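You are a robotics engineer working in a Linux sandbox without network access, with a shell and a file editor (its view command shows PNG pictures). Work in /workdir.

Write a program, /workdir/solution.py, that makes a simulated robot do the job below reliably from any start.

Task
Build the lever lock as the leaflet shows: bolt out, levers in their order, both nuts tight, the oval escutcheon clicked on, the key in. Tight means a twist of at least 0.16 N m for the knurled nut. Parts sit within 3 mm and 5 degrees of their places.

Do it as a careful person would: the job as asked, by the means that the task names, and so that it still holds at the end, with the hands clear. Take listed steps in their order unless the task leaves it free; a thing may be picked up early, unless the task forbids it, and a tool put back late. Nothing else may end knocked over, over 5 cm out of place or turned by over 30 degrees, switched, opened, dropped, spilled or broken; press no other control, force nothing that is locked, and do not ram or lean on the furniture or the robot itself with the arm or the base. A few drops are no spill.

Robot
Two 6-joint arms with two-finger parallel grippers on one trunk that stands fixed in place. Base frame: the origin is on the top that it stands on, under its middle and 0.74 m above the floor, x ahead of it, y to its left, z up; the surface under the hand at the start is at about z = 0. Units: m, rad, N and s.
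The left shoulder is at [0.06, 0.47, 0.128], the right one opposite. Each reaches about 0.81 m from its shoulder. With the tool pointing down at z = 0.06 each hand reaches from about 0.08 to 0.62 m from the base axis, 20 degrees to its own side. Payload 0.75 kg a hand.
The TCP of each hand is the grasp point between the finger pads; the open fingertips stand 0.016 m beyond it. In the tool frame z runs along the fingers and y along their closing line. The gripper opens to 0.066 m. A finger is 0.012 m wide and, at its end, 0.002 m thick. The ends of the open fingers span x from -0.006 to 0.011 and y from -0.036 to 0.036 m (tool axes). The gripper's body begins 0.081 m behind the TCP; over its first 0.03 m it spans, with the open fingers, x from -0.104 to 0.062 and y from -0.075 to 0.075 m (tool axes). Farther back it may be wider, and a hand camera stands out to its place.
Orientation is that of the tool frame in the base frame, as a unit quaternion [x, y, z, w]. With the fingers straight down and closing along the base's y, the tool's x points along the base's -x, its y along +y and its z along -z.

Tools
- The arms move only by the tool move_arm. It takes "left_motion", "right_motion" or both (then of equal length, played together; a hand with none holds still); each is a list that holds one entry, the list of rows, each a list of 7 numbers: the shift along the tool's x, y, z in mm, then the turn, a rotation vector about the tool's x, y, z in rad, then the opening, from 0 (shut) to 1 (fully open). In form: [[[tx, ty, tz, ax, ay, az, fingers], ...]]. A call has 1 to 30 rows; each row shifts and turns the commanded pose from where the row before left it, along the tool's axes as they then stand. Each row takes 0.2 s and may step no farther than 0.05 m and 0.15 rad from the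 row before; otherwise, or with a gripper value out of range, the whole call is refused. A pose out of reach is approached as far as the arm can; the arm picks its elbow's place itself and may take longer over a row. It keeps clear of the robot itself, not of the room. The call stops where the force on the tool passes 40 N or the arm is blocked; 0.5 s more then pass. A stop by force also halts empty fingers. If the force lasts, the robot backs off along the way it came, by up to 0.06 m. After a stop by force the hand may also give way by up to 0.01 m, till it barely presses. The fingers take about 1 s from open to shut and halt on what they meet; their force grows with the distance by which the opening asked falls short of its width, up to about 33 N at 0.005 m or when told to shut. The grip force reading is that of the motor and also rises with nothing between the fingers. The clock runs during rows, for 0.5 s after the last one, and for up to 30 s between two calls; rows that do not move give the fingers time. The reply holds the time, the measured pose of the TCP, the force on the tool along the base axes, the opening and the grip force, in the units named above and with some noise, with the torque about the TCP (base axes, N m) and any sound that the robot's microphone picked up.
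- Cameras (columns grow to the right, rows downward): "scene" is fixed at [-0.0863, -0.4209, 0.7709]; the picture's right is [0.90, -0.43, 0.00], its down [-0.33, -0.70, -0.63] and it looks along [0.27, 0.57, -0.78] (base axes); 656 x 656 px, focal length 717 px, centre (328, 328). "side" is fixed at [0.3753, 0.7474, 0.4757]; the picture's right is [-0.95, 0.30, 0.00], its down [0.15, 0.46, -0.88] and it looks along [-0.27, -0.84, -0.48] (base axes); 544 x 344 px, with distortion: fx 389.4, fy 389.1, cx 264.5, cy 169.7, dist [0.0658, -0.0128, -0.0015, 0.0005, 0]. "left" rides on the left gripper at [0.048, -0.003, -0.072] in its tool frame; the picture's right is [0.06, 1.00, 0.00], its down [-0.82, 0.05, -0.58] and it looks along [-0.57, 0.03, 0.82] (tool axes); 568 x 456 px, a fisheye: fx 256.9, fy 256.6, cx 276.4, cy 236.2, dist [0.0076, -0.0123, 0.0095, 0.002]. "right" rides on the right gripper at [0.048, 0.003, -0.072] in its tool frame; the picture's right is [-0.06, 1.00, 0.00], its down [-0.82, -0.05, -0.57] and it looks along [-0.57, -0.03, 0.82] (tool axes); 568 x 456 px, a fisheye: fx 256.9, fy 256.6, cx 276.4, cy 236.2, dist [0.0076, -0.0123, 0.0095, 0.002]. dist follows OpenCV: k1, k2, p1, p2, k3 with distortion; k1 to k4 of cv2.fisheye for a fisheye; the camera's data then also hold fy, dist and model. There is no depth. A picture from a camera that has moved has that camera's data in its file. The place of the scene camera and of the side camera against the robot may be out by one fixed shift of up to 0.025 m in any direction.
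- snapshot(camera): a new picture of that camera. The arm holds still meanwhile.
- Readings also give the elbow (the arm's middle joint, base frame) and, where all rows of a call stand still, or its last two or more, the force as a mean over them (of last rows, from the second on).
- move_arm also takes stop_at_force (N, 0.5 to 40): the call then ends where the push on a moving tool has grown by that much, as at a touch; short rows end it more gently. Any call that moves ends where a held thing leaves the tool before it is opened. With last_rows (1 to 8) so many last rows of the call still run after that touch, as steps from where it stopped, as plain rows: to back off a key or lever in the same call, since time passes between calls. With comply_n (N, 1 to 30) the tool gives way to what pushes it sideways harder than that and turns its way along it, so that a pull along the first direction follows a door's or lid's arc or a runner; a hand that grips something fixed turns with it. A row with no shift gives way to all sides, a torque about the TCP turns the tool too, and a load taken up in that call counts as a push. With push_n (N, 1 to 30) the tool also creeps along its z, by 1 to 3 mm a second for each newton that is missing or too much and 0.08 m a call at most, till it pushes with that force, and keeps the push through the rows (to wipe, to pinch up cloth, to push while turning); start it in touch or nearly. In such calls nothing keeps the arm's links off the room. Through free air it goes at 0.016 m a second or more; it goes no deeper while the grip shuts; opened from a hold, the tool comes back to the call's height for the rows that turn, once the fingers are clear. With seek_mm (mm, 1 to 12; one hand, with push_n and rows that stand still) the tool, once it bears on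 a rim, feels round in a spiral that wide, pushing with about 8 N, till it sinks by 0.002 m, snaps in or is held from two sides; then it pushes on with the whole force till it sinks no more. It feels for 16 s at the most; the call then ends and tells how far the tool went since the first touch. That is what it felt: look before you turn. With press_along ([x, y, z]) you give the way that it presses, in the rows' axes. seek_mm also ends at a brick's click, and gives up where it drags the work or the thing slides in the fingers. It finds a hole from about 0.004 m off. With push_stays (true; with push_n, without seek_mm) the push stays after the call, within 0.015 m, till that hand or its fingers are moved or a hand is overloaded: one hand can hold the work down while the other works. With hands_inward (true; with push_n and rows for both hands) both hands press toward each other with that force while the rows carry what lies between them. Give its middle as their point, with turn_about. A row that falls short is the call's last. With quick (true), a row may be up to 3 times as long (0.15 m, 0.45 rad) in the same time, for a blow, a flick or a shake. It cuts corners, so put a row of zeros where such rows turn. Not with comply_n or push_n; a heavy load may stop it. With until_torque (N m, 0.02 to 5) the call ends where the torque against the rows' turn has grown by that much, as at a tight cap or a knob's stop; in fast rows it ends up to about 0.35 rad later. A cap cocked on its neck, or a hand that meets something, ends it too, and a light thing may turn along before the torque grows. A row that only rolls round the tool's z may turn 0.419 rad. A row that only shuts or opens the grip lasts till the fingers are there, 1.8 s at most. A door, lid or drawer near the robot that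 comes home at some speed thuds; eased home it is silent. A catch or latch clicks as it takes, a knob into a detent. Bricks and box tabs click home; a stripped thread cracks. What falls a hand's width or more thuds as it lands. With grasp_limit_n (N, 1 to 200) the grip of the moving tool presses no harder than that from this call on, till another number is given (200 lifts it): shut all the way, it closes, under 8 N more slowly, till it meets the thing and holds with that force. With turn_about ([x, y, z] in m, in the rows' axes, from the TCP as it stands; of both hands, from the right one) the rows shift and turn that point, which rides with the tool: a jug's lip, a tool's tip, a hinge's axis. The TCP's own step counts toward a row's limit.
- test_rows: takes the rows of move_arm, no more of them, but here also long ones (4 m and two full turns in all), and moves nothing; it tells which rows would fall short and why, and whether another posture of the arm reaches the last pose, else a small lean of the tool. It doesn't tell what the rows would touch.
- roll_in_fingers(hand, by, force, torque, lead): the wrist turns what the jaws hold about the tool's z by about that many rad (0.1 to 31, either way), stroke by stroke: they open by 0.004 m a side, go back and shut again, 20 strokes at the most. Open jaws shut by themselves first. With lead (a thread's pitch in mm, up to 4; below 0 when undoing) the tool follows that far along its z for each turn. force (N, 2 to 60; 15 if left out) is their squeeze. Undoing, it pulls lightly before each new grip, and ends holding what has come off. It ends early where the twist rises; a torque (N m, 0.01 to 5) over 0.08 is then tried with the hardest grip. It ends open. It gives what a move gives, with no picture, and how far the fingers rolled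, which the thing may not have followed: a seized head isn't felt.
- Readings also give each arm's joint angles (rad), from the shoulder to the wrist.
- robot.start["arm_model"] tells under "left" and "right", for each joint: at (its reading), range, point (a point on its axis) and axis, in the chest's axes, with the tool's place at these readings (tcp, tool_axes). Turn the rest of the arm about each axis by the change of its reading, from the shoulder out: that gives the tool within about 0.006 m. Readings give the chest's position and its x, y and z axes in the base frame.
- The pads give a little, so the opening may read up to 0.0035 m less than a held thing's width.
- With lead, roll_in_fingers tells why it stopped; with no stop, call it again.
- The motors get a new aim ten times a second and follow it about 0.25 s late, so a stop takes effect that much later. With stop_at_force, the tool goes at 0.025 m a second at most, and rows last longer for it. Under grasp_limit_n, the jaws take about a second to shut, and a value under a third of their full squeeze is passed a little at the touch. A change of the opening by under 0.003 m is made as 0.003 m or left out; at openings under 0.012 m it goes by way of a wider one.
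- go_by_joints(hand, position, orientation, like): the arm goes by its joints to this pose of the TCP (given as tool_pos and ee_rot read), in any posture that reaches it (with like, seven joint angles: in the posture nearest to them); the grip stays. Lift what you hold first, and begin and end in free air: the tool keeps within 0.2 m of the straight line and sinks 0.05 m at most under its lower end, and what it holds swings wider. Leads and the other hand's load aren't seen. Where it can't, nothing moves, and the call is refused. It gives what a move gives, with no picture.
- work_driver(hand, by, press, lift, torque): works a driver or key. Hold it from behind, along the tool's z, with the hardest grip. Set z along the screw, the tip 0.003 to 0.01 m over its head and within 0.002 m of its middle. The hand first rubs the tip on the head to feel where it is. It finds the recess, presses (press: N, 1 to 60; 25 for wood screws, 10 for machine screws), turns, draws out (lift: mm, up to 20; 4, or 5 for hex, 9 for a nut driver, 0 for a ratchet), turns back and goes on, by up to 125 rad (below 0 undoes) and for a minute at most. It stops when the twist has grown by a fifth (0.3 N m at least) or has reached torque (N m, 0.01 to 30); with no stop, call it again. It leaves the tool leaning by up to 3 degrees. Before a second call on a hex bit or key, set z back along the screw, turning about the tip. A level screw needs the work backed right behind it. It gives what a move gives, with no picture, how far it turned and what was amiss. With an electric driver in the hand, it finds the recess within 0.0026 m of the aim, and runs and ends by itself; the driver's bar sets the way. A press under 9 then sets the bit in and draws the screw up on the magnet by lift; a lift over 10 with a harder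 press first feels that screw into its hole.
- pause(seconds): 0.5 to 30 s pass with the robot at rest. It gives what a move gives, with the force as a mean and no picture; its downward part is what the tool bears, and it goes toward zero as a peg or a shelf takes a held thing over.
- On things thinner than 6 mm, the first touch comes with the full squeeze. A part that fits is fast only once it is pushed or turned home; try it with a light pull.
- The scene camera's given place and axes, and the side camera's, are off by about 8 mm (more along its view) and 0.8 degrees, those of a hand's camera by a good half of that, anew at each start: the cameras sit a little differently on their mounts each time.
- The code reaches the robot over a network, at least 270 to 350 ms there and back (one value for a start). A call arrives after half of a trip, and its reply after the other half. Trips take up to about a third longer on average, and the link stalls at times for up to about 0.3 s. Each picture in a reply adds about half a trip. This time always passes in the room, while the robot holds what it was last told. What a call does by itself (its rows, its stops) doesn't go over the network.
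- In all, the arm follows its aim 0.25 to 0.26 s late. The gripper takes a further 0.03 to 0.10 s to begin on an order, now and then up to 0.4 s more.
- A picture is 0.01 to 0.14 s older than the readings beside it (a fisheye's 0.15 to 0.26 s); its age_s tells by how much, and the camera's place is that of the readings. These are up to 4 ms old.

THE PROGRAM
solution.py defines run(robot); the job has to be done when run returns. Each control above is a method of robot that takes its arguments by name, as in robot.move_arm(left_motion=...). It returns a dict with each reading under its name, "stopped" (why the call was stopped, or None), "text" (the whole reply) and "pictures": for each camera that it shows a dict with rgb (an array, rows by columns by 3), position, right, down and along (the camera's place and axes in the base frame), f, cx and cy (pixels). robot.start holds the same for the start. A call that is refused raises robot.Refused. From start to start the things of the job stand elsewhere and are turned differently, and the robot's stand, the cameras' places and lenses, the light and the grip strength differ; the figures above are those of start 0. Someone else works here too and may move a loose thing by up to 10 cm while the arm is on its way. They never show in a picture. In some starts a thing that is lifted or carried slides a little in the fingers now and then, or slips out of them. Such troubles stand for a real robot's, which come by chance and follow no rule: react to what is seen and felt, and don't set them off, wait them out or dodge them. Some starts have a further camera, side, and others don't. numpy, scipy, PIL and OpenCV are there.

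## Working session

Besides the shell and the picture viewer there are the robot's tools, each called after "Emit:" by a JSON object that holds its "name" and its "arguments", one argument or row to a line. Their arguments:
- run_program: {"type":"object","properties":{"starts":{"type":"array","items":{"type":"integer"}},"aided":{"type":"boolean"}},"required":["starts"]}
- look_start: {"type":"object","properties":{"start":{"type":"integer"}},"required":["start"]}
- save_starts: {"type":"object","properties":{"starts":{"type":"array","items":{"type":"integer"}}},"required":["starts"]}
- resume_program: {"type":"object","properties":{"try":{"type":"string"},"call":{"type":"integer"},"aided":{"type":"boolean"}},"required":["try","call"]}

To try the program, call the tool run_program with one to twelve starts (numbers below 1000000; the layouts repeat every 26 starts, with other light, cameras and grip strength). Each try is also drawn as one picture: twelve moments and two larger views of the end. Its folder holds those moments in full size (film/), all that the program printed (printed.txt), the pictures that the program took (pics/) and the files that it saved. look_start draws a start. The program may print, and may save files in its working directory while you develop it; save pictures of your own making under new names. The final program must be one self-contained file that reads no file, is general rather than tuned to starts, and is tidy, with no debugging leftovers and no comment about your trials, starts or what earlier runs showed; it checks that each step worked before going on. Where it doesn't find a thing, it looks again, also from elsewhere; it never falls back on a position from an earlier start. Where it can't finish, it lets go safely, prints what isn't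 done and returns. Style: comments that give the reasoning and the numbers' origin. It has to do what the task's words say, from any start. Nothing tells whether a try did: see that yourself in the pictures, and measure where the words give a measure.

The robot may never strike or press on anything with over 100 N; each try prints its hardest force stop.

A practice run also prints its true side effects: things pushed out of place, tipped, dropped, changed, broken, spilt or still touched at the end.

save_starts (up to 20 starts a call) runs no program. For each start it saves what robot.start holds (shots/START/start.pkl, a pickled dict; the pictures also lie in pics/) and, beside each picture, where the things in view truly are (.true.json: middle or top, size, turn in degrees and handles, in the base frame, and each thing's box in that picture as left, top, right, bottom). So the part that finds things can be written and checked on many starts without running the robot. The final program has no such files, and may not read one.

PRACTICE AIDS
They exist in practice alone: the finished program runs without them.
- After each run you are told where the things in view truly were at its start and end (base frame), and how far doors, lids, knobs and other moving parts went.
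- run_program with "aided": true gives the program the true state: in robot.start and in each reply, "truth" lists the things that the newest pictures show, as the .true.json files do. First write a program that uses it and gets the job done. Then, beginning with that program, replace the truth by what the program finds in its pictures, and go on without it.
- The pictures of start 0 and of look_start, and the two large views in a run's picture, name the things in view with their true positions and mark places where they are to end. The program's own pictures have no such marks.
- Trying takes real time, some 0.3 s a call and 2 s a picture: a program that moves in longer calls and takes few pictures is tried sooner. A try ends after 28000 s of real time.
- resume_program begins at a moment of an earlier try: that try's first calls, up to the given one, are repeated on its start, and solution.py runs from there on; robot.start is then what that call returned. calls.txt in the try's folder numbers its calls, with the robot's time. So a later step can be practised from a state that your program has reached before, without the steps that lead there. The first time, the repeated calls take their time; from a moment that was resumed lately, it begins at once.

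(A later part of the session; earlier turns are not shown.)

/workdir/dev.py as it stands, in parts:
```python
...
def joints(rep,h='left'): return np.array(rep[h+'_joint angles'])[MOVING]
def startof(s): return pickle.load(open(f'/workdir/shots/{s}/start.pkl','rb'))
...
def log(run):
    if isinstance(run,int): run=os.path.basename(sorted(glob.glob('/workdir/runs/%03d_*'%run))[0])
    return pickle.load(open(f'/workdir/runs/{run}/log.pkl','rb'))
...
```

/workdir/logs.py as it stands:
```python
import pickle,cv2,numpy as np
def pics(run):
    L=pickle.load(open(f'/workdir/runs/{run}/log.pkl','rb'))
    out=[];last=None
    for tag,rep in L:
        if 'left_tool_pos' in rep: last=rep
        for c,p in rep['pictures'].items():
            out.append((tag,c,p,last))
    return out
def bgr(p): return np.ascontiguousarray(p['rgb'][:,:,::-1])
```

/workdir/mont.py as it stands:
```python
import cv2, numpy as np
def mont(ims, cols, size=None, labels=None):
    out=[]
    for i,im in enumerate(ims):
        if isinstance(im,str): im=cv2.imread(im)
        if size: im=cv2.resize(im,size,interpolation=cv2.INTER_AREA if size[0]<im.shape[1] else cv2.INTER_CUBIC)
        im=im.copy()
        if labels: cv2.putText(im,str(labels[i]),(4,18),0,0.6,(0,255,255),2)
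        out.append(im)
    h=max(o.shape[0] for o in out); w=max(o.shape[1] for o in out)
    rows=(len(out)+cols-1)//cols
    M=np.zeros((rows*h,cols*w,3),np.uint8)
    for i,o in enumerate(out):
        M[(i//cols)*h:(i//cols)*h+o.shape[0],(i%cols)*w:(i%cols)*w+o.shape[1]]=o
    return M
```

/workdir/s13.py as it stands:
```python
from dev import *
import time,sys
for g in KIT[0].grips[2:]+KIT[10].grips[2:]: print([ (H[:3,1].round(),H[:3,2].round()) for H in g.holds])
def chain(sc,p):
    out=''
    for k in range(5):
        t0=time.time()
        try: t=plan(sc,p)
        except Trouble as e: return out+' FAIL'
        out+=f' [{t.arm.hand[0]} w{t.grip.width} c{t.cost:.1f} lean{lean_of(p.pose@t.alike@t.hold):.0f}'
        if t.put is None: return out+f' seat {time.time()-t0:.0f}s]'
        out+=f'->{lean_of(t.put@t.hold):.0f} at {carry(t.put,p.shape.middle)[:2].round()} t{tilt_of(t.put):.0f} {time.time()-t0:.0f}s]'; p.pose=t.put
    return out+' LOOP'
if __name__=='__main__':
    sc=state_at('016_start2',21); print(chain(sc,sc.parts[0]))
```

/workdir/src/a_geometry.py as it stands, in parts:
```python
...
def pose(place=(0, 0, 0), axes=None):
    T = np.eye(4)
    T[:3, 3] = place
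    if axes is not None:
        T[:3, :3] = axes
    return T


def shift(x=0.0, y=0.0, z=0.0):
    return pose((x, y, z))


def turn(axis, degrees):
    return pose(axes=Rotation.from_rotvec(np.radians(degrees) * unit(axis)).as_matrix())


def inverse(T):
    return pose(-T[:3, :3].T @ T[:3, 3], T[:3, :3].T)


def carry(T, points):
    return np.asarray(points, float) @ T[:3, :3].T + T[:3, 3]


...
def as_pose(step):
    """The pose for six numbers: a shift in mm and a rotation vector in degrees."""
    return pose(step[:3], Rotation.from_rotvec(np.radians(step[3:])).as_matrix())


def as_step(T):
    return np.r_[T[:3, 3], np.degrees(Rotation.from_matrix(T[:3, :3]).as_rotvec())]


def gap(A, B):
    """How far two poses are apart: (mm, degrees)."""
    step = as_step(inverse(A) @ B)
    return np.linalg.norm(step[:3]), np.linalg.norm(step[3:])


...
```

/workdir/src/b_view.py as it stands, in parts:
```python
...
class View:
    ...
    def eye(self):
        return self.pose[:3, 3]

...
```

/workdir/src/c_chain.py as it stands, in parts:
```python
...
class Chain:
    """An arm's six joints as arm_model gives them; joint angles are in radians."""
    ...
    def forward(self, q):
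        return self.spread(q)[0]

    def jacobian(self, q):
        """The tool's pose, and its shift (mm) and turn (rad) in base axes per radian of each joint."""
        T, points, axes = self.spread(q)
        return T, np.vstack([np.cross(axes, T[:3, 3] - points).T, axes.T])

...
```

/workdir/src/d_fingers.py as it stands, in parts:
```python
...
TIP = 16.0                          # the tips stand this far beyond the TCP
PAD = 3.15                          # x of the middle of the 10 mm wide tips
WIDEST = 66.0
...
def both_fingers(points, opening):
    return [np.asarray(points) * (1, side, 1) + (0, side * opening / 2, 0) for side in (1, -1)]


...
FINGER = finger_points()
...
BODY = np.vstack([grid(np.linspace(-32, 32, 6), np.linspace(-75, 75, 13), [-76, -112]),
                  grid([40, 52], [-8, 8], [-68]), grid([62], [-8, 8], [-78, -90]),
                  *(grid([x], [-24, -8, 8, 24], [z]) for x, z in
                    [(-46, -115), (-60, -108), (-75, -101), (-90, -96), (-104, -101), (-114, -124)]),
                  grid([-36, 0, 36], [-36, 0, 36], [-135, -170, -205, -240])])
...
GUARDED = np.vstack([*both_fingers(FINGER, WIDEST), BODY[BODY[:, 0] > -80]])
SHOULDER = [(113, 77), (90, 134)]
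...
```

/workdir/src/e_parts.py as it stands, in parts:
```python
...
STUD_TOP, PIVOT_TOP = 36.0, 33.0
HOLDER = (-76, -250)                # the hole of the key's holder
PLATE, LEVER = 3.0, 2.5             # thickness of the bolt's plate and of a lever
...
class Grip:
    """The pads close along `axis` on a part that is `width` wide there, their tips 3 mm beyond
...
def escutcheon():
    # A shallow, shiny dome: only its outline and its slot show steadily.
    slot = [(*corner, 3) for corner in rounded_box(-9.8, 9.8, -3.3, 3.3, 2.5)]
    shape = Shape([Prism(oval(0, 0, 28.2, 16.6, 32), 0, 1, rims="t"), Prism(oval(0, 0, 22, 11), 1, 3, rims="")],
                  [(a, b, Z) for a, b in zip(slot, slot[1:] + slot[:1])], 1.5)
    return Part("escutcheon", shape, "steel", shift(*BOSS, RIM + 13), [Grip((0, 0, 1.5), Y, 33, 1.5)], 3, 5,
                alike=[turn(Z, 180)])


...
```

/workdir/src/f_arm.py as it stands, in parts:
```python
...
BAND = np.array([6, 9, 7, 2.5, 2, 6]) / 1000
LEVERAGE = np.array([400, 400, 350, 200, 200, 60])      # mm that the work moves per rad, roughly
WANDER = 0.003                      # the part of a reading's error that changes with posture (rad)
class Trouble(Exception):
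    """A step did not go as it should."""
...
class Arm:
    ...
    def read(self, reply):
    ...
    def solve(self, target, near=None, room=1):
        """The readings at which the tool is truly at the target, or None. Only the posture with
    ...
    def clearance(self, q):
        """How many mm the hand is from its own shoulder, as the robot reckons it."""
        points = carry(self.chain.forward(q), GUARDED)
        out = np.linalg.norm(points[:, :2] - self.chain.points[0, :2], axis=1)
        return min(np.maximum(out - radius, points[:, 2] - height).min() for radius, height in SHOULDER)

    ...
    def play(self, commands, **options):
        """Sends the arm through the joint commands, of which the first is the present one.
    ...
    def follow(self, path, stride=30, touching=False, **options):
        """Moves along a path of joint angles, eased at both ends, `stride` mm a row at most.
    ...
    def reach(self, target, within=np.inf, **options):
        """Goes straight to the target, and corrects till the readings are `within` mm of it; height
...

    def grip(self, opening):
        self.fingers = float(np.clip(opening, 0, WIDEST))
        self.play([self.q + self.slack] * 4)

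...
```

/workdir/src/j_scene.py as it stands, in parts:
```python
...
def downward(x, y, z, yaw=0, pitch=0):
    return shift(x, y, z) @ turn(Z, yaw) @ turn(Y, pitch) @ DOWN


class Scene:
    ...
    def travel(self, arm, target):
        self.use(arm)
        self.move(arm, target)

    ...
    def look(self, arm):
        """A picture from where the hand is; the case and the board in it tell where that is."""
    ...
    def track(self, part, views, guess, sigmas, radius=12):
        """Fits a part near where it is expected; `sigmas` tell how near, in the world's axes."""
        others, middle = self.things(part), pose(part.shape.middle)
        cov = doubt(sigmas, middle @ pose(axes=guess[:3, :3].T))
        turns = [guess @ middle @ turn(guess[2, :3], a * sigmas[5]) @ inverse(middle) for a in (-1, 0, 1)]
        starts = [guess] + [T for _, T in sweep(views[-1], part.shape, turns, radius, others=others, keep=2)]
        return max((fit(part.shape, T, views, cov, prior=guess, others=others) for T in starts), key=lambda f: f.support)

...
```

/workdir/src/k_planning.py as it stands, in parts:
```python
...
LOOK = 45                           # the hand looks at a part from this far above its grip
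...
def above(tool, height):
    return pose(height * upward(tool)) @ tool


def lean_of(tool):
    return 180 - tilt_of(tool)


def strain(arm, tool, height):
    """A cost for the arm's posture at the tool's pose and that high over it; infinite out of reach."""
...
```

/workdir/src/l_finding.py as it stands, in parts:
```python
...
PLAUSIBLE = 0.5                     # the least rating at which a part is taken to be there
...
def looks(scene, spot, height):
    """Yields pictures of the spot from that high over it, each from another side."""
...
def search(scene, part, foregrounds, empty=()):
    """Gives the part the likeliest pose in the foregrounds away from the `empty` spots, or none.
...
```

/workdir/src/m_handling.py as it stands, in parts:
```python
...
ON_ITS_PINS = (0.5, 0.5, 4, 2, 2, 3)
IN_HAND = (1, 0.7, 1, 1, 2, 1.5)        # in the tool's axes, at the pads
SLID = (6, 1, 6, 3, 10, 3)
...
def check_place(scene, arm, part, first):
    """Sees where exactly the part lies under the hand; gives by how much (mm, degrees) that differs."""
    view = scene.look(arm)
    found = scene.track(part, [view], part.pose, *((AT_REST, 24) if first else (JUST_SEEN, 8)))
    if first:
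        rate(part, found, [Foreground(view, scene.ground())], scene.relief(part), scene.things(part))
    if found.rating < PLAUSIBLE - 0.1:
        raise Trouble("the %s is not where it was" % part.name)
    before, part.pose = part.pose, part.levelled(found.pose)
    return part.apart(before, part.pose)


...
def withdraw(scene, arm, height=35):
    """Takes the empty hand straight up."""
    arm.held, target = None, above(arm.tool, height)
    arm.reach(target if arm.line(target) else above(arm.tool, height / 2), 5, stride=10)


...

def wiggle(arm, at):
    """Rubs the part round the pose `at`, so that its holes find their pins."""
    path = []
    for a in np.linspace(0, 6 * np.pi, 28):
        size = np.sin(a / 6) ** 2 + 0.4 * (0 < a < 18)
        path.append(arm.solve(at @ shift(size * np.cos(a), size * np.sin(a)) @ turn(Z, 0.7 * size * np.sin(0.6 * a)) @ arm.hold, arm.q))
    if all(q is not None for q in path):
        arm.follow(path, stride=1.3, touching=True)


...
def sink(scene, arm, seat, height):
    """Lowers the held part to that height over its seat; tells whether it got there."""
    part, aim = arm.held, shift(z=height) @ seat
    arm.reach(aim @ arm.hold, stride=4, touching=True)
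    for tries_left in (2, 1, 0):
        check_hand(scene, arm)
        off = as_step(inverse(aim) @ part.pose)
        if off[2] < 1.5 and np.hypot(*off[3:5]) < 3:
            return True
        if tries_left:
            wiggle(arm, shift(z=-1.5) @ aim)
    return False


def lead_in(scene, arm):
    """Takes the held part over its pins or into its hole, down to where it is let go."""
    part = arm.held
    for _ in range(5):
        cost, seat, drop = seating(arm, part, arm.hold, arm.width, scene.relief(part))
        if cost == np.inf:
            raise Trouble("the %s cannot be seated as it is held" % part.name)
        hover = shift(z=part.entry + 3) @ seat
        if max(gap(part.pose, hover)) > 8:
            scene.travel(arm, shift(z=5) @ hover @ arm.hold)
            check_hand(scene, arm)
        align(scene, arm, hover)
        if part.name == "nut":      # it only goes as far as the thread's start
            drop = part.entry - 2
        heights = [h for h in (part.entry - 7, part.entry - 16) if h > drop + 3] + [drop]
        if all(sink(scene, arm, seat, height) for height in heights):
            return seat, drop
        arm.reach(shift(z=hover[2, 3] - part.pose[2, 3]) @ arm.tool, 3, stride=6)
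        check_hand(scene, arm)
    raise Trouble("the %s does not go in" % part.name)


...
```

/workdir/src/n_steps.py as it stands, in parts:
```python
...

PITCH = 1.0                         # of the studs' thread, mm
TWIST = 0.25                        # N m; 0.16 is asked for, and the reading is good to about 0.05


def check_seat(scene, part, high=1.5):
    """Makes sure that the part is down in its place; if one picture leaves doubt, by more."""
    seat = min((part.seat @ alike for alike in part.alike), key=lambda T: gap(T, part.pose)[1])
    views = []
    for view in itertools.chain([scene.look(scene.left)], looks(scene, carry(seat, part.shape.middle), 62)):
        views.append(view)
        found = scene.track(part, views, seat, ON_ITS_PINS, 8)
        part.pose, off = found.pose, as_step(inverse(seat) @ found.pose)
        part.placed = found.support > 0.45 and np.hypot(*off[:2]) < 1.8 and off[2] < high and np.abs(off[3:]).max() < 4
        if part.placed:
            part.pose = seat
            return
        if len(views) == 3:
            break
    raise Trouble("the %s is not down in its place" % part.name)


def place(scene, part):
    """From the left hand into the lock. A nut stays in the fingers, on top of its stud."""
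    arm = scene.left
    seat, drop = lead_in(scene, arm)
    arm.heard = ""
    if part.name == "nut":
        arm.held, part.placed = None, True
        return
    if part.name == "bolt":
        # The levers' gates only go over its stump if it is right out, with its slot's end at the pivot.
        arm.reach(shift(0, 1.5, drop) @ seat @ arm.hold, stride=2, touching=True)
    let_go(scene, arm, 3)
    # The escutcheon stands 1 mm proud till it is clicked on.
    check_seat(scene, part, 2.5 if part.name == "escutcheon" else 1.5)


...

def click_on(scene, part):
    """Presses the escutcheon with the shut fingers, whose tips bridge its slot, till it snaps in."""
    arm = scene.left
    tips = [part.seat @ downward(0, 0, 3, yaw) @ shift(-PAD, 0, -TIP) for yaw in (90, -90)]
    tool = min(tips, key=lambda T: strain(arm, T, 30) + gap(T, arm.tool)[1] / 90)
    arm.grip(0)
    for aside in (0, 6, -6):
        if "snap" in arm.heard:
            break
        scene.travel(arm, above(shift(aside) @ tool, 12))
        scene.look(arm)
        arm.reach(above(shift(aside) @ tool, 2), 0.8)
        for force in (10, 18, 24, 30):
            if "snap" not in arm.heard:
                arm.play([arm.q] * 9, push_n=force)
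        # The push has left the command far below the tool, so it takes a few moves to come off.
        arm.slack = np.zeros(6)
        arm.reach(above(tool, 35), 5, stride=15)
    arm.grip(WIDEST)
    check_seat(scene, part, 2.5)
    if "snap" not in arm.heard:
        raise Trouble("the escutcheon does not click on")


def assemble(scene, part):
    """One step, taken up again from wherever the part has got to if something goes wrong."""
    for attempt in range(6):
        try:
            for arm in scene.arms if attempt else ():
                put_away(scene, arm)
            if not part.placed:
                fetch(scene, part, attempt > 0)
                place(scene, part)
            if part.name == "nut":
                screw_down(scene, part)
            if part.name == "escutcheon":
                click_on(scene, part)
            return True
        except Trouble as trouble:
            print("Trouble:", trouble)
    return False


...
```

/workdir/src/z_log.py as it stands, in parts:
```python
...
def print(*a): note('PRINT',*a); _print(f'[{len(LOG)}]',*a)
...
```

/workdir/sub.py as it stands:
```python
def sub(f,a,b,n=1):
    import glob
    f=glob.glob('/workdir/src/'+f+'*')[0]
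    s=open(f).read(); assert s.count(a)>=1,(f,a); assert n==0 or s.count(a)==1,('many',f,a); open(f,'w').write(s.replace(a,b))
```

```bash
cd /workdir; cat > s16.py <<'E'
from dev import *
import re
P=pickle.load(open('runs/019_start13/probe.pkl','rb'))
D={}
for actual,op,k,poses,text in P:
    m=re.search(r'\(row (\d+): the arm would meet',text)
    D[actual,op,k]=(int(m.group(1)) if m else None,poses,text)
ks=sorted({k for _,_,k in D})
d1=[D[66,1,k][0]-D[66,0.3,k][0] for k in ks if (66,1,k) in D and D[66,1,k][0] and D[66,0.3,k][0]]
d2=[D[20,0.3,k][0]-D[66,1,k][0] for k in ks if (66,1,k) in D and (20,0.3,k) in D and D[66,1,k][0] and D[20,0.3,k][0]]
print(np.bincount(np.abs(d1)),np.unique(d2,return_counts=True))
S=np.array([60,470,0.])
def clear(T,pts):
    Q=carry(T,pts); o=np.linalg.norm(Q[:,:2]-S[:2],axis=1)
    c=np.min([np.maximum(o-a,Q[:,2]-b) for a,b in SHOULDER],axis=0); i=c.argmin(); return c[i],pts[i],o[i],Q[i,2]
for k in ks:
    if (66,1,k) not in D or (20,0.3,k) not in D: continue
    r,poses,_=D[66,1,k]; r2=D[20,0.3,k][0]
    if not r or r<5 or not r2: print(k,r,r2,_[:100]); continue
    T=poses[r-4]; c,p,o,z=clear(T,GUARDED)
    if k<70: print(k,r,r2,f'lean {lean_of(T):.0f} c {c:.1f}',np.round(p),f'{o:.0f} {z:.0f}')
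E
python3 s16.py
```

```text
[153] (array([-12, -11, -10,  -8,  -7,  -6,  -5,  -3,  -2,  -1,   0,   1,   2,   3,   4,   5,   6,   7,   8,   9,  10]), array([ 3,  1,  1,  4,  1,  1,  1,  1,  4,  9, 15, 13,  9, 10,  6, 10, 10, 11, 17, 22,  3]))
0 24 14 lean 50 c -20.5 [  8. -35.  16.] 69 92
1 16 19 lean 30 c -0.4 [  1. -33.  16.] 113 76
2 24 25 lean 0 c -9.0 [ -75.   24. -101.] 70 125
3 17 18 lean 40 c -3.3 [ 8. 33. 16.] 110 33
4 16 19 lean 30 c -0.9 [  8. -35.  16.] 112 27
5 17 20 lean 15 c -3.2 [ 29.  58. -47.] 110 74
6 17 22 lean 40 c -3.1 [ 8. 35. 16.] 110 30
7 17 25 lean 50 c -2.8 [ 8. 35. 16.] 110 40
8 17 25 lean 40 c -2.5 [-2. 35. 16.] 110 42
9 15 24 lean 30 c 1.7 [12. 43. -3.] 115 75
10 26 14 lean 50 c -25.6 [ 8. 35. 16.] 64 93
11 15 20 lean 30 c 1.9 [ 8. 35. 16.] 115 54
12 16 18 lean 50 c -0.3 [-2. 33. 16.] 113 66
13 16 22 lean 50 c -0.4 [  8. -35.  16.] 113 43
14 16 15 lean 50 c -0.1 [-2. 33. 16.] 113 49
15 17 26 lean 0 c -1.0 [-24.  58. -47.] 87 133
16 9 18 lean 15 c 3.1 [  8. -35.  16.] 116 79
17 24 12 lean 50 c -20.3 [  6. -35.  16.] 70 97
18 23 15 lean 30 c -16.6 [13. 46. -9.] 73 110
19 18 16 lean 50 c -5.4 [-2. 33. 16.] 108 46
20 20 20 lean 15 c -8.5 [-13.  49. -16.] 105 60
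21 14 15 lean 0 c 0.2 [-20.  57. -36.] 113 77
22 18 25 lean 15 c -4.0 [-2. 35. 16.] 109 72
23 21 24 lean 0 c -5.0 [ 52.  -8. -68.] 77 129
24 20 23 lean 40 c -10.8 [ 8. 35. 16.] 102 40
26 15 21 lean 15 c 1.6 [ 16.  53. -25.] 113 79
27 14 22 lean 15 c 3.9 [ 29. -58. -47.] 113 81
29 20 28 lean 30 c -10.5 [-2. 35. 16.] 102 21
30 20 21 lean 50 c -10.0 [-2. 35. 16.] 103 39
31 19 26 lean 15 c -6.5 [ 11. -41.   2.] 106 68
32 18 19 lean 15 c -5.1 [ 62.   8. -78.] 85 115
33 22 11 lean 40 c -15.5 [-2. 35. 16.] 74 92
34 18 22 lean 50 c -5.7 [-2. 35. 16.] 107 48
35 19 19 lean 30 c -8.0 [  8. -33.  16.] 105 4
36 22 19 lean 40 c -15.0 [  8. -33.  16.] 98 42
37 17 24 lean 0 c -1.0 [-24. -58. -47.] 87 133
38 20 26 lean 50 c -6.7 [  3. -33.  16.] 106 70
39 14 16 lean 15 c 0.5 [  8. -33.  16.] 113 77
40 24 16 lean 50 c -20.6 [-2. 35. 16.] 69 96
41 15 17 lean 15 c 1.5 [11. 41.  2.] 115 57
42 23 22 lean 50 c -17.6 [-2. 33. 16.] 95 4
43 15 16 lean 15 c 2.0 [ 8. 33. 16.] 115 48
44 16 25 lean 30 c -0.6 [ -2. -35.  16.] 112 24
45 21 14 lean 30 c -12.5 [ 14. -49. -16.] 77 120
46 15 24 lean 15 c 0.6 [ -2. -35.  16.] 114 77
47 17 20 lean 40 c -2.9 [-2. 35. 16.] 110 25
48 26 18 lean 40 c -25.4 [ -2. -35.  16.] 65 92
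49 12 18 lean 30 c 1.5 [ -2. -33.  16.] 105 79
50 19 19 lean 15 c -7.7 [-20.  38. -36.] 105 67
51 16 25 lean 40 c -1.0 [ 8. 35. 16.] 112 30
52 15 24 lean 15 c 1.2 [ -3. -36.  12.] 114 78
53 17 24 lean 40 c -2.9 [ 8. 35. 16.] 110 67
54 12 15 lean 0 c 7.0 [-7. 34.  2.] 119 84
55 17 24 lean 50 c -3.3 [  8. -35.  16.] 110 29
56 16 16 lean 40 c -0.1 [ 8. 33. 16.] 113 64
57 18 18 lean 0 c -5.7 [ 62.  -8. -78.] 84 119
58 15 22 lean 50 c 1.4 [  1. -34.  16.] 114 78
59 15 17 lean 50 c 1.9 [ -2. -35.  16.] 115 71
60 16 24 lean 15 c -0.0 [ 12. -43.  -3.] 113 75
61 18 18 lean 15 c -5.4 [11. 34.  2.] 108 67
62 15 24 lean 40 c 1.9 [ 8. 35. 16.] 115 59
63 21 25 lean 40 c -12.7 [  8. -35.  16.] 100 64
64 22 21 lean 0 c -15.0 [ 62.  -8. -78.] 75 119
65 20 20 lean 50 c -10.1 [  8. -33.  16.] 103 56
66 16 25 lean 0 c -0.8 [-24. -58. -47.] 89 133
67 9 18 lean 15 c 1.6 [ -2. -35.  16.] 114 79
68 19 25 lean 50 c -8.0 [ 8. 35. 16.] 105 52
69 16 23 lean 40 c -0.7 [ -2. -35.  16.] 112 28
71 None None left hand would fall short: row 2, 21, 22, 23, 24, 25, 26, 27, 28, 29 (row 2: joint 6 at its end (1 
102 20 None left hand would fall short: row 20, 21, 22, 23, 24, 25, 26, 27, 28, 29 (row 20: the arm would meet t
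```

```bash
cd /workdir; cat > s16.py <<'E'
from dev import *
import re
P=pickle.load(open('runs/019_start13/probe.pkl','rb'))
S=np.array([60,470,0.])
B=BODY[BODY[:,0]>-80]
rows=[]
for actual,op,k,poses,text in P:
    m=re.search(r'\(row (\d+): the arm would meet',text)
    if op!=1 or not m or int(m.group(1))<5: continue
    r=int(m.group(1)); rows.append((actual,k,poses[r-5],poses[r-4]))
def clear(T,pts,SH):
    Q=carry(T,pts); o=np.linalg.norm(Q[:,:2]-S[:2],axis=1)
    c=np.min([np.maximum(o-a,Q[:,2]-b) for a,b in SH],axis=0); i=c.argmin(); return c[i],pts[i],o[i],Q[i,2]
cs=[]
for a,k,T0,T1 in rows:
    pts=np.vstack([*both_fingers(FINGER,a),B])
    c,p,o,z=clear(T0,pts,SHOULDER); cs.append((a,c,clear(T1,pts,SHOULDER)[0]))
    if cs[-1][2]>3.5: print(a,k,f'lean {lean_of(T1):.0f} c {cs[-1][2]:.1f}',np.round(p),f'{o:.0f} {z:.0f}')
cs=np.array(cs)
for a in (66,20): print(a,np.percentile(cs[cs[:,0]==a,2],[0,10,25,50,75,90,100]))
E
python3 s16.py
```

```text
66 27 lean 15 c 3.9 [ 29. -58. -47.] 116 81
66 54 lean 0 c 7.0 [-7. 41.  2.] 121 84
66 74 lean 40 c 8.3 [ -2. -33.  16.] 104 85
66 76 lean 30 c 5.3 [  8. -33.  16.] 112 82
66 158 lean 30 c 6.5 [-2. 33. 16.] 111 83
66 [-25.64 -12.3   -8.16  -3.23  -0.12   1.81   8.32]
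20 [-17.76 -13.2   -7.57  -4.01  -0.79   0.59   3.  ]
```

```bash
cd /workdir; cp -r src old/src_ctx_1230; python3 - <<'E'
from sub import sub
sub('d_','''# What the robot keeps away from its own shoulder, whose two round steps are (radius, height).
# These are the sizes at which test_rows begins to refuse a pose.
GUARDED = np.vstack([*both_fingers(FINGER, WIDEST), BODY[BODY[:, 0] > -80]])
SHOULDER = [(113, 77), (90, 134)]
''','''# The robot keeps the fingers and this much of the body away from its own shoulder, whose two
# round steps are (radius, height). These are the sizes at which test_rows begins to refuse a pose.
GUARDED = BODY[BODY[:, 0] > -80]
SHOULDER = [(114, 84), (90, 134)]
''')
sub('f_','def solve(self, target, near=None, room=1):','def solve(self, target, near=None, room=1, opening=None):')
sub('f_','self.clearance(q) / 10','self.clearance(q, opening) / 8')
sub('f_','''    def clearance(self, q):
        """How many mm the hand is from its own shoulder, as the robot reckons it."""
        points = carry(self.chain.forward(q), GUARDED)
''','''    def clearance(self, q, opening=None):
        """How many mm the hand is from its own shoulder, as the robot reckons it."""
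        fingers = both_fingers(FINGER, opening or self.fingers or self.opening)
        points = carry(self.chain.forward(q), np.vstack([*fingers, GUARDED]))
''')
sub('k_','def strain(arm, tool, height):','def strain(arm, tool, height, opening=WIDEST):')
sub('k_','''    q = arm.solve(tool)
    high = None if q is None else arm.solve(above(tool, height), q)''','''    q = arm.solve(tool, opening=opening)
    high = None if q is None else arm.solve(above(tool, height), q, opening=opening)''')
sub('k_','(22 - arm.clearance(q)) / 40','(22 - arm.clearance(q, opening)) / 40')
sub('k_','strain(arm, tool, LOOK) + 8','strain(arm, tool, LOOK, openings[1]) + 8')
sub('l_','abs(arm.solve(tool)[5] - arm.q[5])','abs(arm.solve(tool, opening=WIDEST)[5] - arm.q[5])')
sub('l_','if arm.solve(tool) is not None and','if strain(arm, tool, 0) < np.inf and')
E
cat s14.py; ls v/*.pkl; python3 - <<'E'
from dev import *
for r in ('017_start13','017_start8','016_start9'):
    L=log(r); 
    print(r,len(L),'end',int(L[-1]['t1']),{k:(sum(e['kind']==k for e in L),int(sum(e['t1']-e['t0'] for e in L if e['kind']==k))) for k in {e['kind'] for e in L}},'robot time',L[-1]['rep'].get('time_s'))
E
```

```text
from s13 import *
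for run in RUNS:
    sc,V,TR=offline(run); V=[v for e,v in V]; sc.leaflet=find_leaflet(V)
    F=[Foreground(v,sc.ground()) for v in V]
    for part in sorted(sc.parts,key=lambda p:("cap","lever","bolt","escutcheon","block","nut","key","comb").index(p.name.split()[-1])): search(sc,part,F)
    pickle.dump((sc.leaflet,[p.pose for p in sc.parts]),open('v/%s.pkl'%run,'wb'))
    for p in sc.parts:
        if p.pose is None: print(run,p.name,'NONE',flush=True); continue
        err=min(np.linalg.norm(t[0]-p.middle) for t in TR[tname(p.name)])
        c=chain(sc,p)
        if err>4 or 'FAIL' in c or 'LOOP' in c or c.count('[')>1+(p.name=='nut'): print(run,p.name,f'err {err:.0f}',c,flush=True)
        p.pose=p.seat
        if p.name=='cap': sc.fix(p)
v/013_start0.pkl
v/013_start1.pkl
v/013_start2.pkl
v/013_start3.pkl
v/013_start4.pkl
v/013_start5.pkl
v/014_start13.pkl
v/014_start15.pkl
v/014_start18.pkl
v/014_start19.pkl
v/014_start20.pkl
v/014_start21.pkl
v/014_start28.pkl
v/014_start29.pkl
v/014_start30.pkl
v/014_start6.pkl
v/B.pkl
v/D.pkl
v/bolt.pkl
v/col.pkl
v/found_013_start0.pkl
v/found_013_start1.pkl
v/found_013_start2.pkl
v/found_013_start3.pkl
v/found_013_start4.pkl
v/found_013_start5.pkl
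v/found_014_start13.pkl
v/found_014_start15.pkl
v/found_014_start18.pkl
v/found_014_start19.pkl
v/found_014_start20.pkl
v/found_014_start21.pkl
v/found_014_start28.pkl
v/found_014_start29.pkl
v/found_014_start30.pkl
v/found_014_start6.pkl
v/rows.pkl
017_start13 948 end 4200 {'move_arm': (644, 2609), 'snapshot': (297, 565), 'roll_in_fingers': (7, 506)} robot time 2628.8
017_start8 899 end 4201 {'move_arm': (583, 3119), 'snapshot': (316, 625)} robot time 2175.4
016_start9 542 end 2061 {'move_arm': (408, 1510), 'snapshot': (134, 249)} robot time 1581.1
```

```bash
cd /workdir; cat s13.py; python3 - <<'E'
from dev import *
for r in ('015_start9','015_start11','016_start1','016_start8','017_start1','017_start9','017_start21'):
    L=log(r); 
    rt=[e['rep']['time_s'] for e in L if 'time_s' in e['rep']][-1]
    rows=sum(len((e['args'].get('left_motion') or e['args'].get('right_motion'))[0]) for e in L if e['kind']=='move_arm')
    print(r,len(L),'end',int(L[-1]['t1']),{k:(sum(e['kind']==k for e in L),int(sum(e['t1']-e['t0'] for e in L if e['kind']==k))) for k in {e['kind'] for e in L}},'robot time',rt,'rows',rows,'last',L[-1]['tag'])
E
grep -h "=====" runs/017_start13/notes.txt
```

```text
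from dev import *
import time,sys
for g in KIT[0].grips[2:]+KIT[10].grips[2:]: print([ (H[:3,1].round(),H[:3,2].round()) for H in g.holds])
def chain(sc,p):
    out=''
    for k in range(5):
        t0=time.time()
        try: t=plan(sc,p)
        except Trouble as e: return out+' FAIL'
        out+=f' [{t.arm.hand[0]} w{t.grip.width} c{t.cost:.1f} lean{lean_of(p.pose@t.alike@t.hold):.0f}'
        if t.put is None: return out+f' seat {time.time()-t0:.0f}s]'
        out+=f'->{lean_of(t.put@t.hold):.0f} at {carry(t.put,p.shape.middle)[:2].round()} t{tilt_of(t.put):.0f} {time.time()-t0:.0f}s]'; p.pose=t.put
    return out+' LOOP'
if __name__=='__main__':
    sc=state_at('016_start2',21); print(chain(sc,sc.parts[0]))
[18] ===== spring comb 202 s
[51] ===== ward block 359 s
[128] ===== bolt 577 s
[336] ===== red lever 1606 s
[387] ===== white lever 1840 s
[414] ===== blue lever 1956 s
[441] ===== black lever 2038 s
[461] ===== green lever 2094 s
[526] ===== purple lever 2222 s
[578] ===== cap 2381 s
[602] ===== nut 2474 s
[662] ===== nut 3082 s
[829] ===== escutcheon 3846 s
[919] ===== key 4107 sTraceback (most recent call last):
  File "<stdin>", line 6, in <module>
KeyError: 't1'
```

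```bash
cd /workdir; python3 - <<'E'
from dev import *
for r in ('015_start9','015_start11','015_start12','017_start13'):
    L=log(r); ch=Chain(startof(int(r.split('start')[1])),'left')
    for i,e in enumerate(L):
        if 'push_n' in e['args']:
            rep=e['rep']; 
            print(r,i,e['args']['push_n'],np.array(rep['left_tool_pos'])*1000,rep.get('left_mean force'),rep['left_torque'],joints(rep).round(3).tolist(),rep.get('heard'))
E
```

```text
015_start9 166 6 [247.2 136.9  69.8] [-0.55, 1.86, 7.32] [0.07, 0.02, -0.05] [1.028, 0.188, 1.878, 0.066, 1.059, 1.122] None
015_start9 167 12 [247.3 136.5  69.6] [-1.08, 2.65, 12.15] [0.24, 0.15, -0.01] [1.03, 0.187, 1.88, 0.066, 1.056, 1.122] None
015_start9 168 18 [247.2 136.7  69.1] [-2.04, 5.54, 18.22] [0.44, 0.22, 0.0] [1.03, 0.187, 1.881, 0.066, 1.052, 1.122] snap
015_start9 169 24 [247.4 136.5  69.1] [-3.07, 7.62, 24.47] [0.51, 0.28, -0.01] [1.03, 0.187, 1.883, 0.066, 1.047, 1.122] None
015_start11 149 6 [199.2  87.6  66.8] [-0.31, 0.61, 6.69] [0.11, -0.02, -0.02] [1.216, 0.267, 1.773, 0.012, 1.089, 1.22] None
015_start11 150 12 [199.2  87.5  66.6] [-0.57, 1.9, 12.3] [0.26, 0.09, 0.01] [1.216, 0.264, 1.775, 0.014, 1.084, 1.22] None
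015_start11 151 18 [199.2  87.3  66.6] [-1.83, 4.97, 17.92] [0.37, 0.14, 0.01] [1.216, 0.262, 1.78, 0.014, 1.077, 1.22] None
015_start11 152 24 [199.4  87.2  66.7] [-2.98, 7.42, 23.98] [0.52, 0.19, 0.0] [1.216, 0.26, 1.782, 0.014, 1.072, 1.22] None
015_start12 184 6 [242.1 126.5  69.6] [-0.86, 1.11, 7.82] [0.04, 0.03, 0.02] [1.082, 0.18, 1.89, 0.002, 1.007, 1.044] None
015_start12 185 12 [242.1 126.2  69.1] [-1.9, 2.7, 11.93] [0.19, 0.14, 0.04] [1.082, 0.18, 1.892, 0.002, 1.002, 1.044] None
015_start12 186 18 [242.1 126.4  68.6] [-3.02, 5.26, 18.14] [0.39, 0.21, 0.03] [1.082, 0.18, 1.894, 0.002, 0.998, 1.044] snap
015_start12 187 24 [242.2 126.   68.6] [-4.54, 7.65, 24.26] [0.57, 0.32, 0.01] [1.082, 0.178, 1.897, 0.002, 0.993, 1.044] None
017_start13 864 10 [192.2  79.1  71.5] [-0.07, 1.63, 9.67] [0.1, 0.03, -0.03] [1.216, 0.253, 1.777, 0.066, 1.058, -0.298] None
017_start13 865 18 [192.4  78.6  71.4] [-1.25, 5.52, 17.68] [0.23, 0.07, 0.0] [1.216, 0.251, 1.78, 0.066, 1.051, -0.298] None
017_start13 866 24 [192.5  78.1  71.3] [-2.26, 8.43, 23.77] [0.31, 0.11, -0.05] [1.216, 0.25, 1.782, 0.066, 1.047, -0.298] None
017_start13 867 30 [192.6  77.8  71.3] [-2.61, 11.13, 29.91] [0.42, 0.16, -0.05] [1.216, 0.248, 1.785, 0.066, 1.04, -0.298] None
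017_start13 875 10 [196.   80.7  71.4] [-0.82, 2.04, 9.72] [0.14, 0.09, -0.02] [1.204, 0.26, 1.766, 0.07, 1.077, -0.316] None
017_start13 876 18 [196.1  80.4  71.3] [-2.55, 7.25, 17.73] [0.31, 0.08, -0.03] [1.204, 0.26, 1.768, 0.07, 1.072, -0.316] None
017_start13 877 24 [196.3  80.2  71.2] [-3.3, 10.06, 23.92] [0.3, 0.1, -0.04] [1.204, 0.258, 1.77, 0.068, 1.066, -0.316] None
017_start13 878 30 [196.6  80.   70.9] [-3.81, 12.59, 30.15] [0.4, 0.1, -0.09] [1.206, 0.257, 1.772, 0.068, 1.061, -0.316] None
017_start13 884 10 [185.3  82.1  70.7] [0.22, 3.21, 9.91] [0.13, 0.06, -0.04] [1.23, 0.248, 1.785, 0.063, 1.07, -0.281] None
017_start13 885 18 [185.6  82.   70.5] [-0.96, 7.85, 17.61] [0.3, 0.03, -0.03] [1.23, 0.244, 1.792, 0.063, 1.059, -0.281] None
017_start13 886 24 [185.7  81.9  70.5] [-1.9, 11.06, 24.28] [0.38, 0.09, -0.05] [1.23, 0.244, 1.794, 0.063, 1.056, -0.281] None
017_start13 887 30 [185.8  81.8  70.5] [-2.41, 13.4, 29.83] [0.43, 0.08, -0.09] [1.23, 0.243, 1.796, 0.063, 1.052, -0.281] None
```

```bash
cd /workdir; python3 - <<'E'
from dev import *
for r in ('015_start9','015_start11','015_start12','017_start13'):
    L=log(r); ch=Chain(startof(int(r.split('start')[1])),'left')
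    for i,e in enumerate(L[:-4]):
        if 'push_n' in e['args'] and 'push_n' not in L[i+1]['args']:
            M=np.eye(4); j=i
            while True:
                j+=1
                if L[j]['kind']!='move_arm': continue
                for row in L[j]['args']['left_motion'][0]: M=M@as_pose(np.r_[row[:3],np.degrees(row[3:6])])
                if L[j]['rep']['left_tool_pos'][2]>e['rep']['left_tool_pos'][2]+0.008: break
            cmd=ch.forward(joints(L[j]['rep']))@inverse(M)
            q=joints(e['rep']); qc=ch.solve(cmd,q); T,J=ch.jacobian(q)
            W=np.r_[np.array(e['rep']['left_mean force'])/1000,e['rep']['left_torque']]
            tau=-J.T@W
            print(r,i,j-i,'cmd-tool',(cmd-T)[:3,3],'dq',(qc-q).round(3).tolist(),'tau',tau,'K',(tau/(qc-q)).round())
E
```

```text
015_start9 169 1 cmd-tool [ -1.21   3.33 -17.  ] dq [-0.003, 0.03, 0.022, 0.004, -0.031, -0.003] tau [ 0.39  8.31  3.21  0.05 -2.07 -0.02] K [-139.  280.  145.   14.   67.    8.]
015_start11 152 1 cmd-tool [ -0.68   3.51 -17.47] dq [-0.0, 0.032, 0.016, -0.003, -0.022, 0.002] tau [-0.11  8.73  3.31 -0.08 -2.02 -0.01] K [623. 270. 201.  28.  92.  -3.]
015_start12 187 1 cmd-tool [ -2.04   3.8  -15.74] dq [-0.001, 0.027, 0.021, 0.002, -0.024, -0.004] tau [-0.15  8.26  3.02 -0.09 -2.07 -0.01] K [180. 307. 145. -44.  86.   3.]
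017_start13 867 1 cmd-tool [ -4.16   3.47 -22.66] dq [0.006, 0.041, 0.022, 0.003, -0.029, -0.002] tau [ 0.41 11.29  4.22  0.01 -2.3   0.02] K [ 71. 275. 190.   4.  80. -11.]
017_start13 878 1 cmd-tool [ -0.78   2.4  -23.22] dq [-0.0, 0.043, 0.021, 0.001, -0.037, 0.001] tau [ 0.14 11.31  3.67 -0.01 -2.72  0.07] K [-739.  260.  178.   -6.   73.   53.]
017_start13 887 1 cmd-tool [ -4.05   0.8  -19.67] dq [0.007, 0.037, 0.018, 0.007, -0.033, -0.002] tau [ 0.66 10.96  3.37  0.26 -2.8   0.07] K [101. 295. 188.  39.  85. -31.]
```

```bash
cd /workdir; python3 - <<'E'
from sub import sub
# straight push
sub('f_','''LEVERAGE = ''','''STIFFNESS = np.array([200, 280, 175, 80, 80, 80])       # N m per rad, from pushes on the cap
LEVERAGE = ''')
sub('f_','''    def grip(self, opening):''','''    def press(self, newtons):
        """Pushes straight down on what the tool touches. As the joints are not equally soft,
        a command that lies straight below the tool would also shove it sideways."""
        start = self.q + self.slack
        command = self.q - self.chain.jacobian(self.q)[1][2] * newtons / 1000 / STIFFNESS
        done = self.play([*np.linspace(start, command, 5), command, command, command])
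        self.slack = (command - self.q) * done

    def grip(self, opening):''')
sub('m_','''def wiggle(arm, at):
    """Rubs the part round the pose `at`, so that its holes find their pins."""
    path = []
    for a in np.linspace(0, 6 * np.pi, 28):
        size = np.sin(a / 6) ** 2 + 0.4 * (0 < a < 18)
        path.append(arm.solve(at @ shift(size * np.cos(a), size * np.sin(a)) @ turn(Z, 0.7 * size * np.sin(0.6 * a)) @ arm.hold, arm.q))
    if all(q is not None for q in path):
        arm.follow(path, stride=1.3, touching=True)''','''def wiggle(arm, at, hold, radius=1.4):
    """Rubs a part round the pose `at`, in circles that grow and shrink, so that it finds its way in."""
    path = []
    for a in np.linspace(0, 6 * np.pi, 28):
        size = radius * (0.7 * np.sin(a / 6) ** 2 + 0.3 * (0 < a < 18))
        path.append(arm.solve(at @ shift(size * np.cos(a), size * np.sin(a)) @ turn(Z, 0.7 * size * np.sin(0.6 * a)) @ hold, arm.q, 0.1))
    if all(q is not None for q in path):
        arm.follow(path, stride=radius, touching=True)''')
sub('m_','wiggle(arm, shift(z=-1.5) @ aim)','wiggle(arm, shift(z=-1.5) @ aim, arm.hold)')
sub('m_','''            drop = part.entry - 2
''','''            drop = THREAD
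''')
sub('e_','''HOLDER = ''','''THREAD, PITCH = 5.5, 0.8            # a nut slides down its stud to this height, and is screwed from there
HOLDER = ''')
sub('n_','''PITCH = 1.0                         # of the studs' thread, mm
''','')
sub('e_','[Grip((0, 0, 1.5), Y, 33, 1.5)], 3, 5,','[Grip((0, 0, 2), Y, 33, 2)], 2, 4,')
sub('n_','shift(0, 1.5, drop)','shift(0, 1.2, drop)')
sub('m_','if found.rating < PLAUSIBLE - 0.1:','if found.rating < PLAUSIBLE - 0.1 and found.support < 0.55:')
s=open('src/n_steps.py').read()
a=s.index('def check_seat'); b=s.index('def place(')
s=s[:a]+'''def check_seat(scene, part, pinned=True):
    """Makes sure that the part is down in its place, or on it if it is not yet `pinned` there;
    if one picture leaves doubt, by more. Gives the pose at which it is seen."""
    seat = min((part.seat @ alike for alike in part.alike), key=lambda T: gap(T, part.pose)[1])
    sigmas, aside, high, askew = (ON_ITS_PINS, 1.8, 1.5, 4) if pinned else (ON_A_RIM, 6, 4, 12)
    views = []
    for view in itertools.chain([scene.look(scene.left)], looks(scene, carry(seat, part.shape.middle), 62)):
        views.append(view)
        found = scene.track(part, views, seat, sigmas, 8 if pinned else 16)
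        part.pose, off = found.pose, as_step(inverse(seat) @ found.pose)
        part.placed = found.support > 0.45 and np.hypot(*off[:2]) < aside and off[2] < high and np.abs(off[3:]).max() < askew
        if part.placed:
            part.pose = seat
            return found.pose
        if len(views) == 3:
            break
    raise Trouble("the %s is not down in its place" % part.name)


'''+s[b:]
s=s.replace('''    # The escutcheon stands 1 mm proud till it is clicked on.
    check_seat(scene, part, 2.5 if part.name == "escutcheon" else 1.5)
''','''    if part.name != "escutcheon":
        check_seat(scene, part)
''')
a=s.index('def click_on'); b=s.index('def assemble(')
s=s[:a]+'''def click_on(scene, part):
    """The escutcheon may lie on the rim of its recess, which is only 0.7 mm wider all round. Two
    fingertips, set beside the ends of its slot, rub it in lightly and then press till it snaps."""
    arm, seen = scene.left, check_seat(scene, part, pinned=False)
    tips = min((downward(0, 0, 3, yaw) @ shift(-PAD, 0, -TIP) for yaw in (90, -90)),
               key=lambda T: strain(arm, part.pose @ T, 30) + gap(part.pose @ T, arm.tool)[1] / 90)
    if "snap" not in arm.heard:
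        arm.fingers, on_it = 27, pose((seen - part.pose)[:3, 3] * (1, 1, 0)) @ part.pose @ tips
        scene.travel(arm, above(on_it, 12))
        scene.look(arm)
        arm.reach(above(on_it, 4), 1.0)
        arm.reach(above(on_it, -1.5), stride=3, touching=True)
        wiggle(arm, shift(z=-1.5) @ part.pose, tips, 3)
        for newtons in (15, 22, 28, 34):
            if "snap" not in arm.heard:
                arm.press(newtons)
        withdraw(scene, arm)
        arm.grip(WIDEST)
    if "snap" not in arm.heard:
        raise Trouble("the escutcheon does not click on")
    check_seat(scene, part)


'''+s[b:]
open('src/n_steps.py','w').write(s)
sub('m_','''IN_HAND = ''','''ON_A_RIM = (3, 3, 1.5, 3, 3, 5)
IN_HAND = ''')
E
grep -n "PITCH\b" src/*.py | head; sed -n '/===== escutcheon/,/===== key/p' runs/017_start13/notes.txt | head -60 | cut -c1-190
```

```text
src/e_parts.py:14:THREAD, PITCH = 5.5, 0.8            # a nut slides down its stud to this height, and is screwed from there
src/e_parts.py:66:ANY_PITCH, SOME_PITCH = np.arange(-180, 180, 7.5), np.arange(-50, 51, 10)
src/e_parts.py:116:                [Grip((-2.6, 0, 16), Y, 44, 1), Grip((0, 0, 10), Y, 44, 4.5, ANY_PITCH, False),
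src/e_parts.py:128:                [Grip((4, 0, 10), Y, 48, 3), Grip((5, 0, 8), Y, 48, 4, ANY_PITCH, False),
src/e_parts.py:129:                 *(Grip((5, y, 9), X, 22, 3, SOME_PITCH, False) for y in (18, -18))], 15, 2,
src/e_parts.py:139:                 Grip((0, 90, 9), Y, 40, 3, ANY_PITCH, False), Grip((0, 85, 9), X, 26, 4, SOME_PITCH, False)],
src/e_parts.py:154:    grips = [Grip(((14 - belly) / 2, y, 1.2), X, 14 + belly, 2.3, SOME_PITCH[2:-2], cost=cost) for y, cost in ((57.5, 0), (25, 4))]
src/e_parts.py:155:    grips.append(Grip((0.7, 2, 1.2), X, 22, 2.3, SOME_PITCH[1:-1], cost=7))
src/e_parts.py:175:                [Grip((0, 0, 9.5), Y, 23.4, 1.5, pad=0), Grip((0, 0, 9.5), Y, 23.4, 3, ANY_PITCH, False),
src/e_parts.py:193:    return Part("key", shape, "steel", shift(*KEYHOLE, FLOOR), [Grip((0, 0, 70), X, 28, 4, ANY_PITCH)],
[829] ===== escutcheon 3846 s
[829] take left 8.6 lean 0 [  3.15  -0.    14.5   -0.   180.     0.  ] 49 None 0.1s
[829] -- pick
[830] move 104.5 miss [ 2.18 -0.98  0.99] 0.32deg F [-0.1, -3.4, 0.3] open 48.8
[831]   world 0.65 n218 jump [ 0.61 -0.53 -0.53  0.05  0.11  0.11]
[831]   track escutcheon 0.97 n117 d [ 0.86  0.01  1.31 -0.07  0.01  0.35] | err [-0.2  0.2  0.2] yaw -179.8 tilt 0.1/0
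[831]   rating 1.08
[832] move 33.3 miss [0.48 0.61 0.26] 0.23deg F [1.0, 0.4, -0.9] open 48.8
[833]   world 0.56 n114 jump [ 0.28 -0.11  0.5   0.04  0.1  -0.  ]
[833]   track escutcheon 0.96 n113 d [-0.3  -0.18 -0.43  0.13 -0.15 -0.12] | err [-0.3  0.5 -0.2] yaw -179.9 tilt 0.2/0
[834] move 12.2 miss [-0.44  1.28 -0.22] 0.25deg F [0.5, 2.4, 0.0] open 48.8
[835] move 1.4 miss [ 0.01 -1.61 -0.66] 0.10deg F [-0.4, -3.6, 0.4] open 48.8
[836] move 1.7 miss [-0.1  -0.13 -3.84] 0.06deg F [0.5, -4.2, 0.3] open 48.8
[837] move 3.8 miss [-0.27  0.69 -1.94] 0.27deg F [-0.4, -2.6, -0.3] open 48.8
[838] grip 0 -> 32.0 21.4
[839] move 20.0 miss [-0.22  1.08 -1.95] 0.43deg F [-0.4, -0.8, -0.9] open 32.0
[840]   world 0.59 n125 jump [ 0.12  0.07 -0.04  0.02  0.04 -0.01]
[840]   hand escutcheon 0.94 n90  d [-0.04  0.02  0.06 -0.11  0.28 -0.07] seat [ -90.31 -142.07   -7.34   -0.07    0.34  -89.91] | err [-0.8  0.8  0.2] yaw -179.9 tilt 0.3/1
[840] -- lead_in
[842] move 170.1 miss [-1.55  1.33  1.58] 0.47deg F [-0.9, 1.5, -0.3] open 32.0
[843]   world 0.47 n338 jump [-0.35 -0.36  1.14  0.17 -0.05  0.  ]
[843]   hand escutcheon 0.81 n90  d [-0.08  0.02 -0.13 -0.06  0.17 -0.08] seat [ -1.95   1.7   11.29   0.98   0.   179.88] | err [-1.4  1.6 -1.2] yaw 179.9 tilt 0.6/0
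[844] move 5.9 miss [ 0.47 -0.7   0.75] 0.38deg F [0.6, -0.4, 0.0] open 32.0
[845] move 1.1 miss [ 0.13  1.   -0.87] 0.20deg F [-1.2, 1.0, -0.4] open 32.0
[846] move 1.3 miss [ 1.28 -1.05  1.28] 0.47deg F [0.4, -1.3, -0.7] open 32.0
[847] move 2.1 miss [ 0.49 -0.73  0.49] 0.26deg F [1.1, -1.4, -0.8] open 32.0
[848]   world 0.48 n319 jump [-0.03  0.11 -0.12 -0.03  0.04 -0.  ]
[848]   hand escutcheon 0.77 n90  d [-0.06 -0.03  0.09 -0.02  0.04 -0.17] seat [  0.52  -0.92   6.7   -0.07   0.39 179.93] | err [-2.   1.  -0.8] yaw 179.9 tilt 0.3/1
[849] move 1.2 miss [-0.02  0.56 -0.64] 0.29deg F [0.4, -0.6, -1.9] open 32.0
[850]   world 0.48 n331 jump [-0.08  0.06  0.14  0.02  0.02 -0.01]
[850]   hand escutcheon 0.76 n90  d [-0.15  0.07  0.28  0.11  0.69 -0.05] seat [ -0.11   0.6    5.46   1.2   -0.28 179.95] | err [-1.6  1.5 -1. ] yaw 180.0 tilt 0.8/1
[851] move 0.7 miss [ 0.36 -1.81  1.68] 0.47deg F [-0.2, -1.4, 0.1] open 32.0
[852]   world 0.48 n317 jump [-0.05 -0.11  0.02  0.01 -0.01 -0.03]
[852]   hand escutcheon 0.79 n90  d [ 0.23 -0.01 -0.33 -0.   -0.67  0.16] seat [  0.25  -1.8    6.36  -1.21   0.56 179.91] | err [-2.3  1.1 -1.1] yaw 179.9 tilt 0.8/1
[853] grip 36 -> 36.0 0.1
[854] move 35.0 miss [-0.01 -0.01  0.38] 0.12deg F [-0.6, 1.1, -1.0] open 36.0
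[855] grip 66.0 -> 66.0 0.0
[855] -- check_seat
[856]   world 0.67 n379 jump [ 1.75 -0.09 -0.15 -0.06  0.13 -0.24]
[856]   track escutcheon 0.42 n116 d [ 0.08 -0.31  0.6  -0.32 -0.17 -1.36] | err [-2.6  3.2 -0.9] yaw 179.6 tilt 0.4/1
[857] move 12.2 miss [-0.41 -0.04  0.67] 0.11deg F [0.1, -1.4, 0.0] open 66.0
[858]   world 0.66 n482 jump [-0.03 -0.05  0.12  0.03 -0.01 -0.  ]
[858]   track escutcheon 0.83 n61 d [-0.28  1.3  -3.81 -0.53  0.23 -0.7 ] | err [-2.2  1.6 -5.3] yaw -179.7 tilt 0.6/1
[858] -- click_on
[859] grip 0 -> 0.0 17.2
[861] move 34.8 miss [-0.2   0.45 -1.95] 0.41deg F [-0.3, 0.7, -1.6] open 0.0
[862]   world 0.61 n398 jump [ 0.15 -0.32  0.04  0.07  0.07 -0.2 ]
[863] move 8.1 miss [0.36 0.35 1.28] 0.06deg F [0.3, 0.3, -0.2] open 0.0
[864] move 1.4 miss [ 0.23 -0.14  0.55] 0.19deg F [0.1, -0.2, -0.9] open 0.0
[865] push 10 [0.1922, 0.0791, 0.0715] [-0.07, 1.63, 9.67]
[866] push 18 [0.1924, 0.0786, 0.0714] [-1.25, 5.52, 17.68]
[867] push 24 [0.1925, 0.0781, 0.0713] [-2.26, 8.43, 23.77]
[868] push 30 [0.1926, 0.0778, 0.0713] [-2.61, 11.13, 29.91]
[869] move 33.8 miss [ -2.9    2.77 -22.46] 2.02deg F [-1.1, 1.2, -0.8] open 0.0
[870] move 22.8 miss [-0.58  1.31 -6.52] 1.11deg F [0.0, -0.9, -0.1] open 0.0
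[871] move 17.8 miss [-0.08 -1.15 -2.53] 0.21deg F [0.2, -1.4, 0.5] open 0.0
[872]   world 0.61 n404 jump [0.62 0.04 0.28 0.01 0.14 0.02]
[873] move 7.2 miss [ 0.24 -0.79 -0.36] 0.19deg F [0.6, -2.1, 2.1] open 0.0
[874] move 0.9 miss [0.12 1.06 0.04] 0.28deg F [0.1, -0.7, -1.2] open 0.0
[875] move 1.1 miss [-0.72 -0.08 -0.24] 0.30deg F [-0.5, -1.7, -1.6] open 0.0
```

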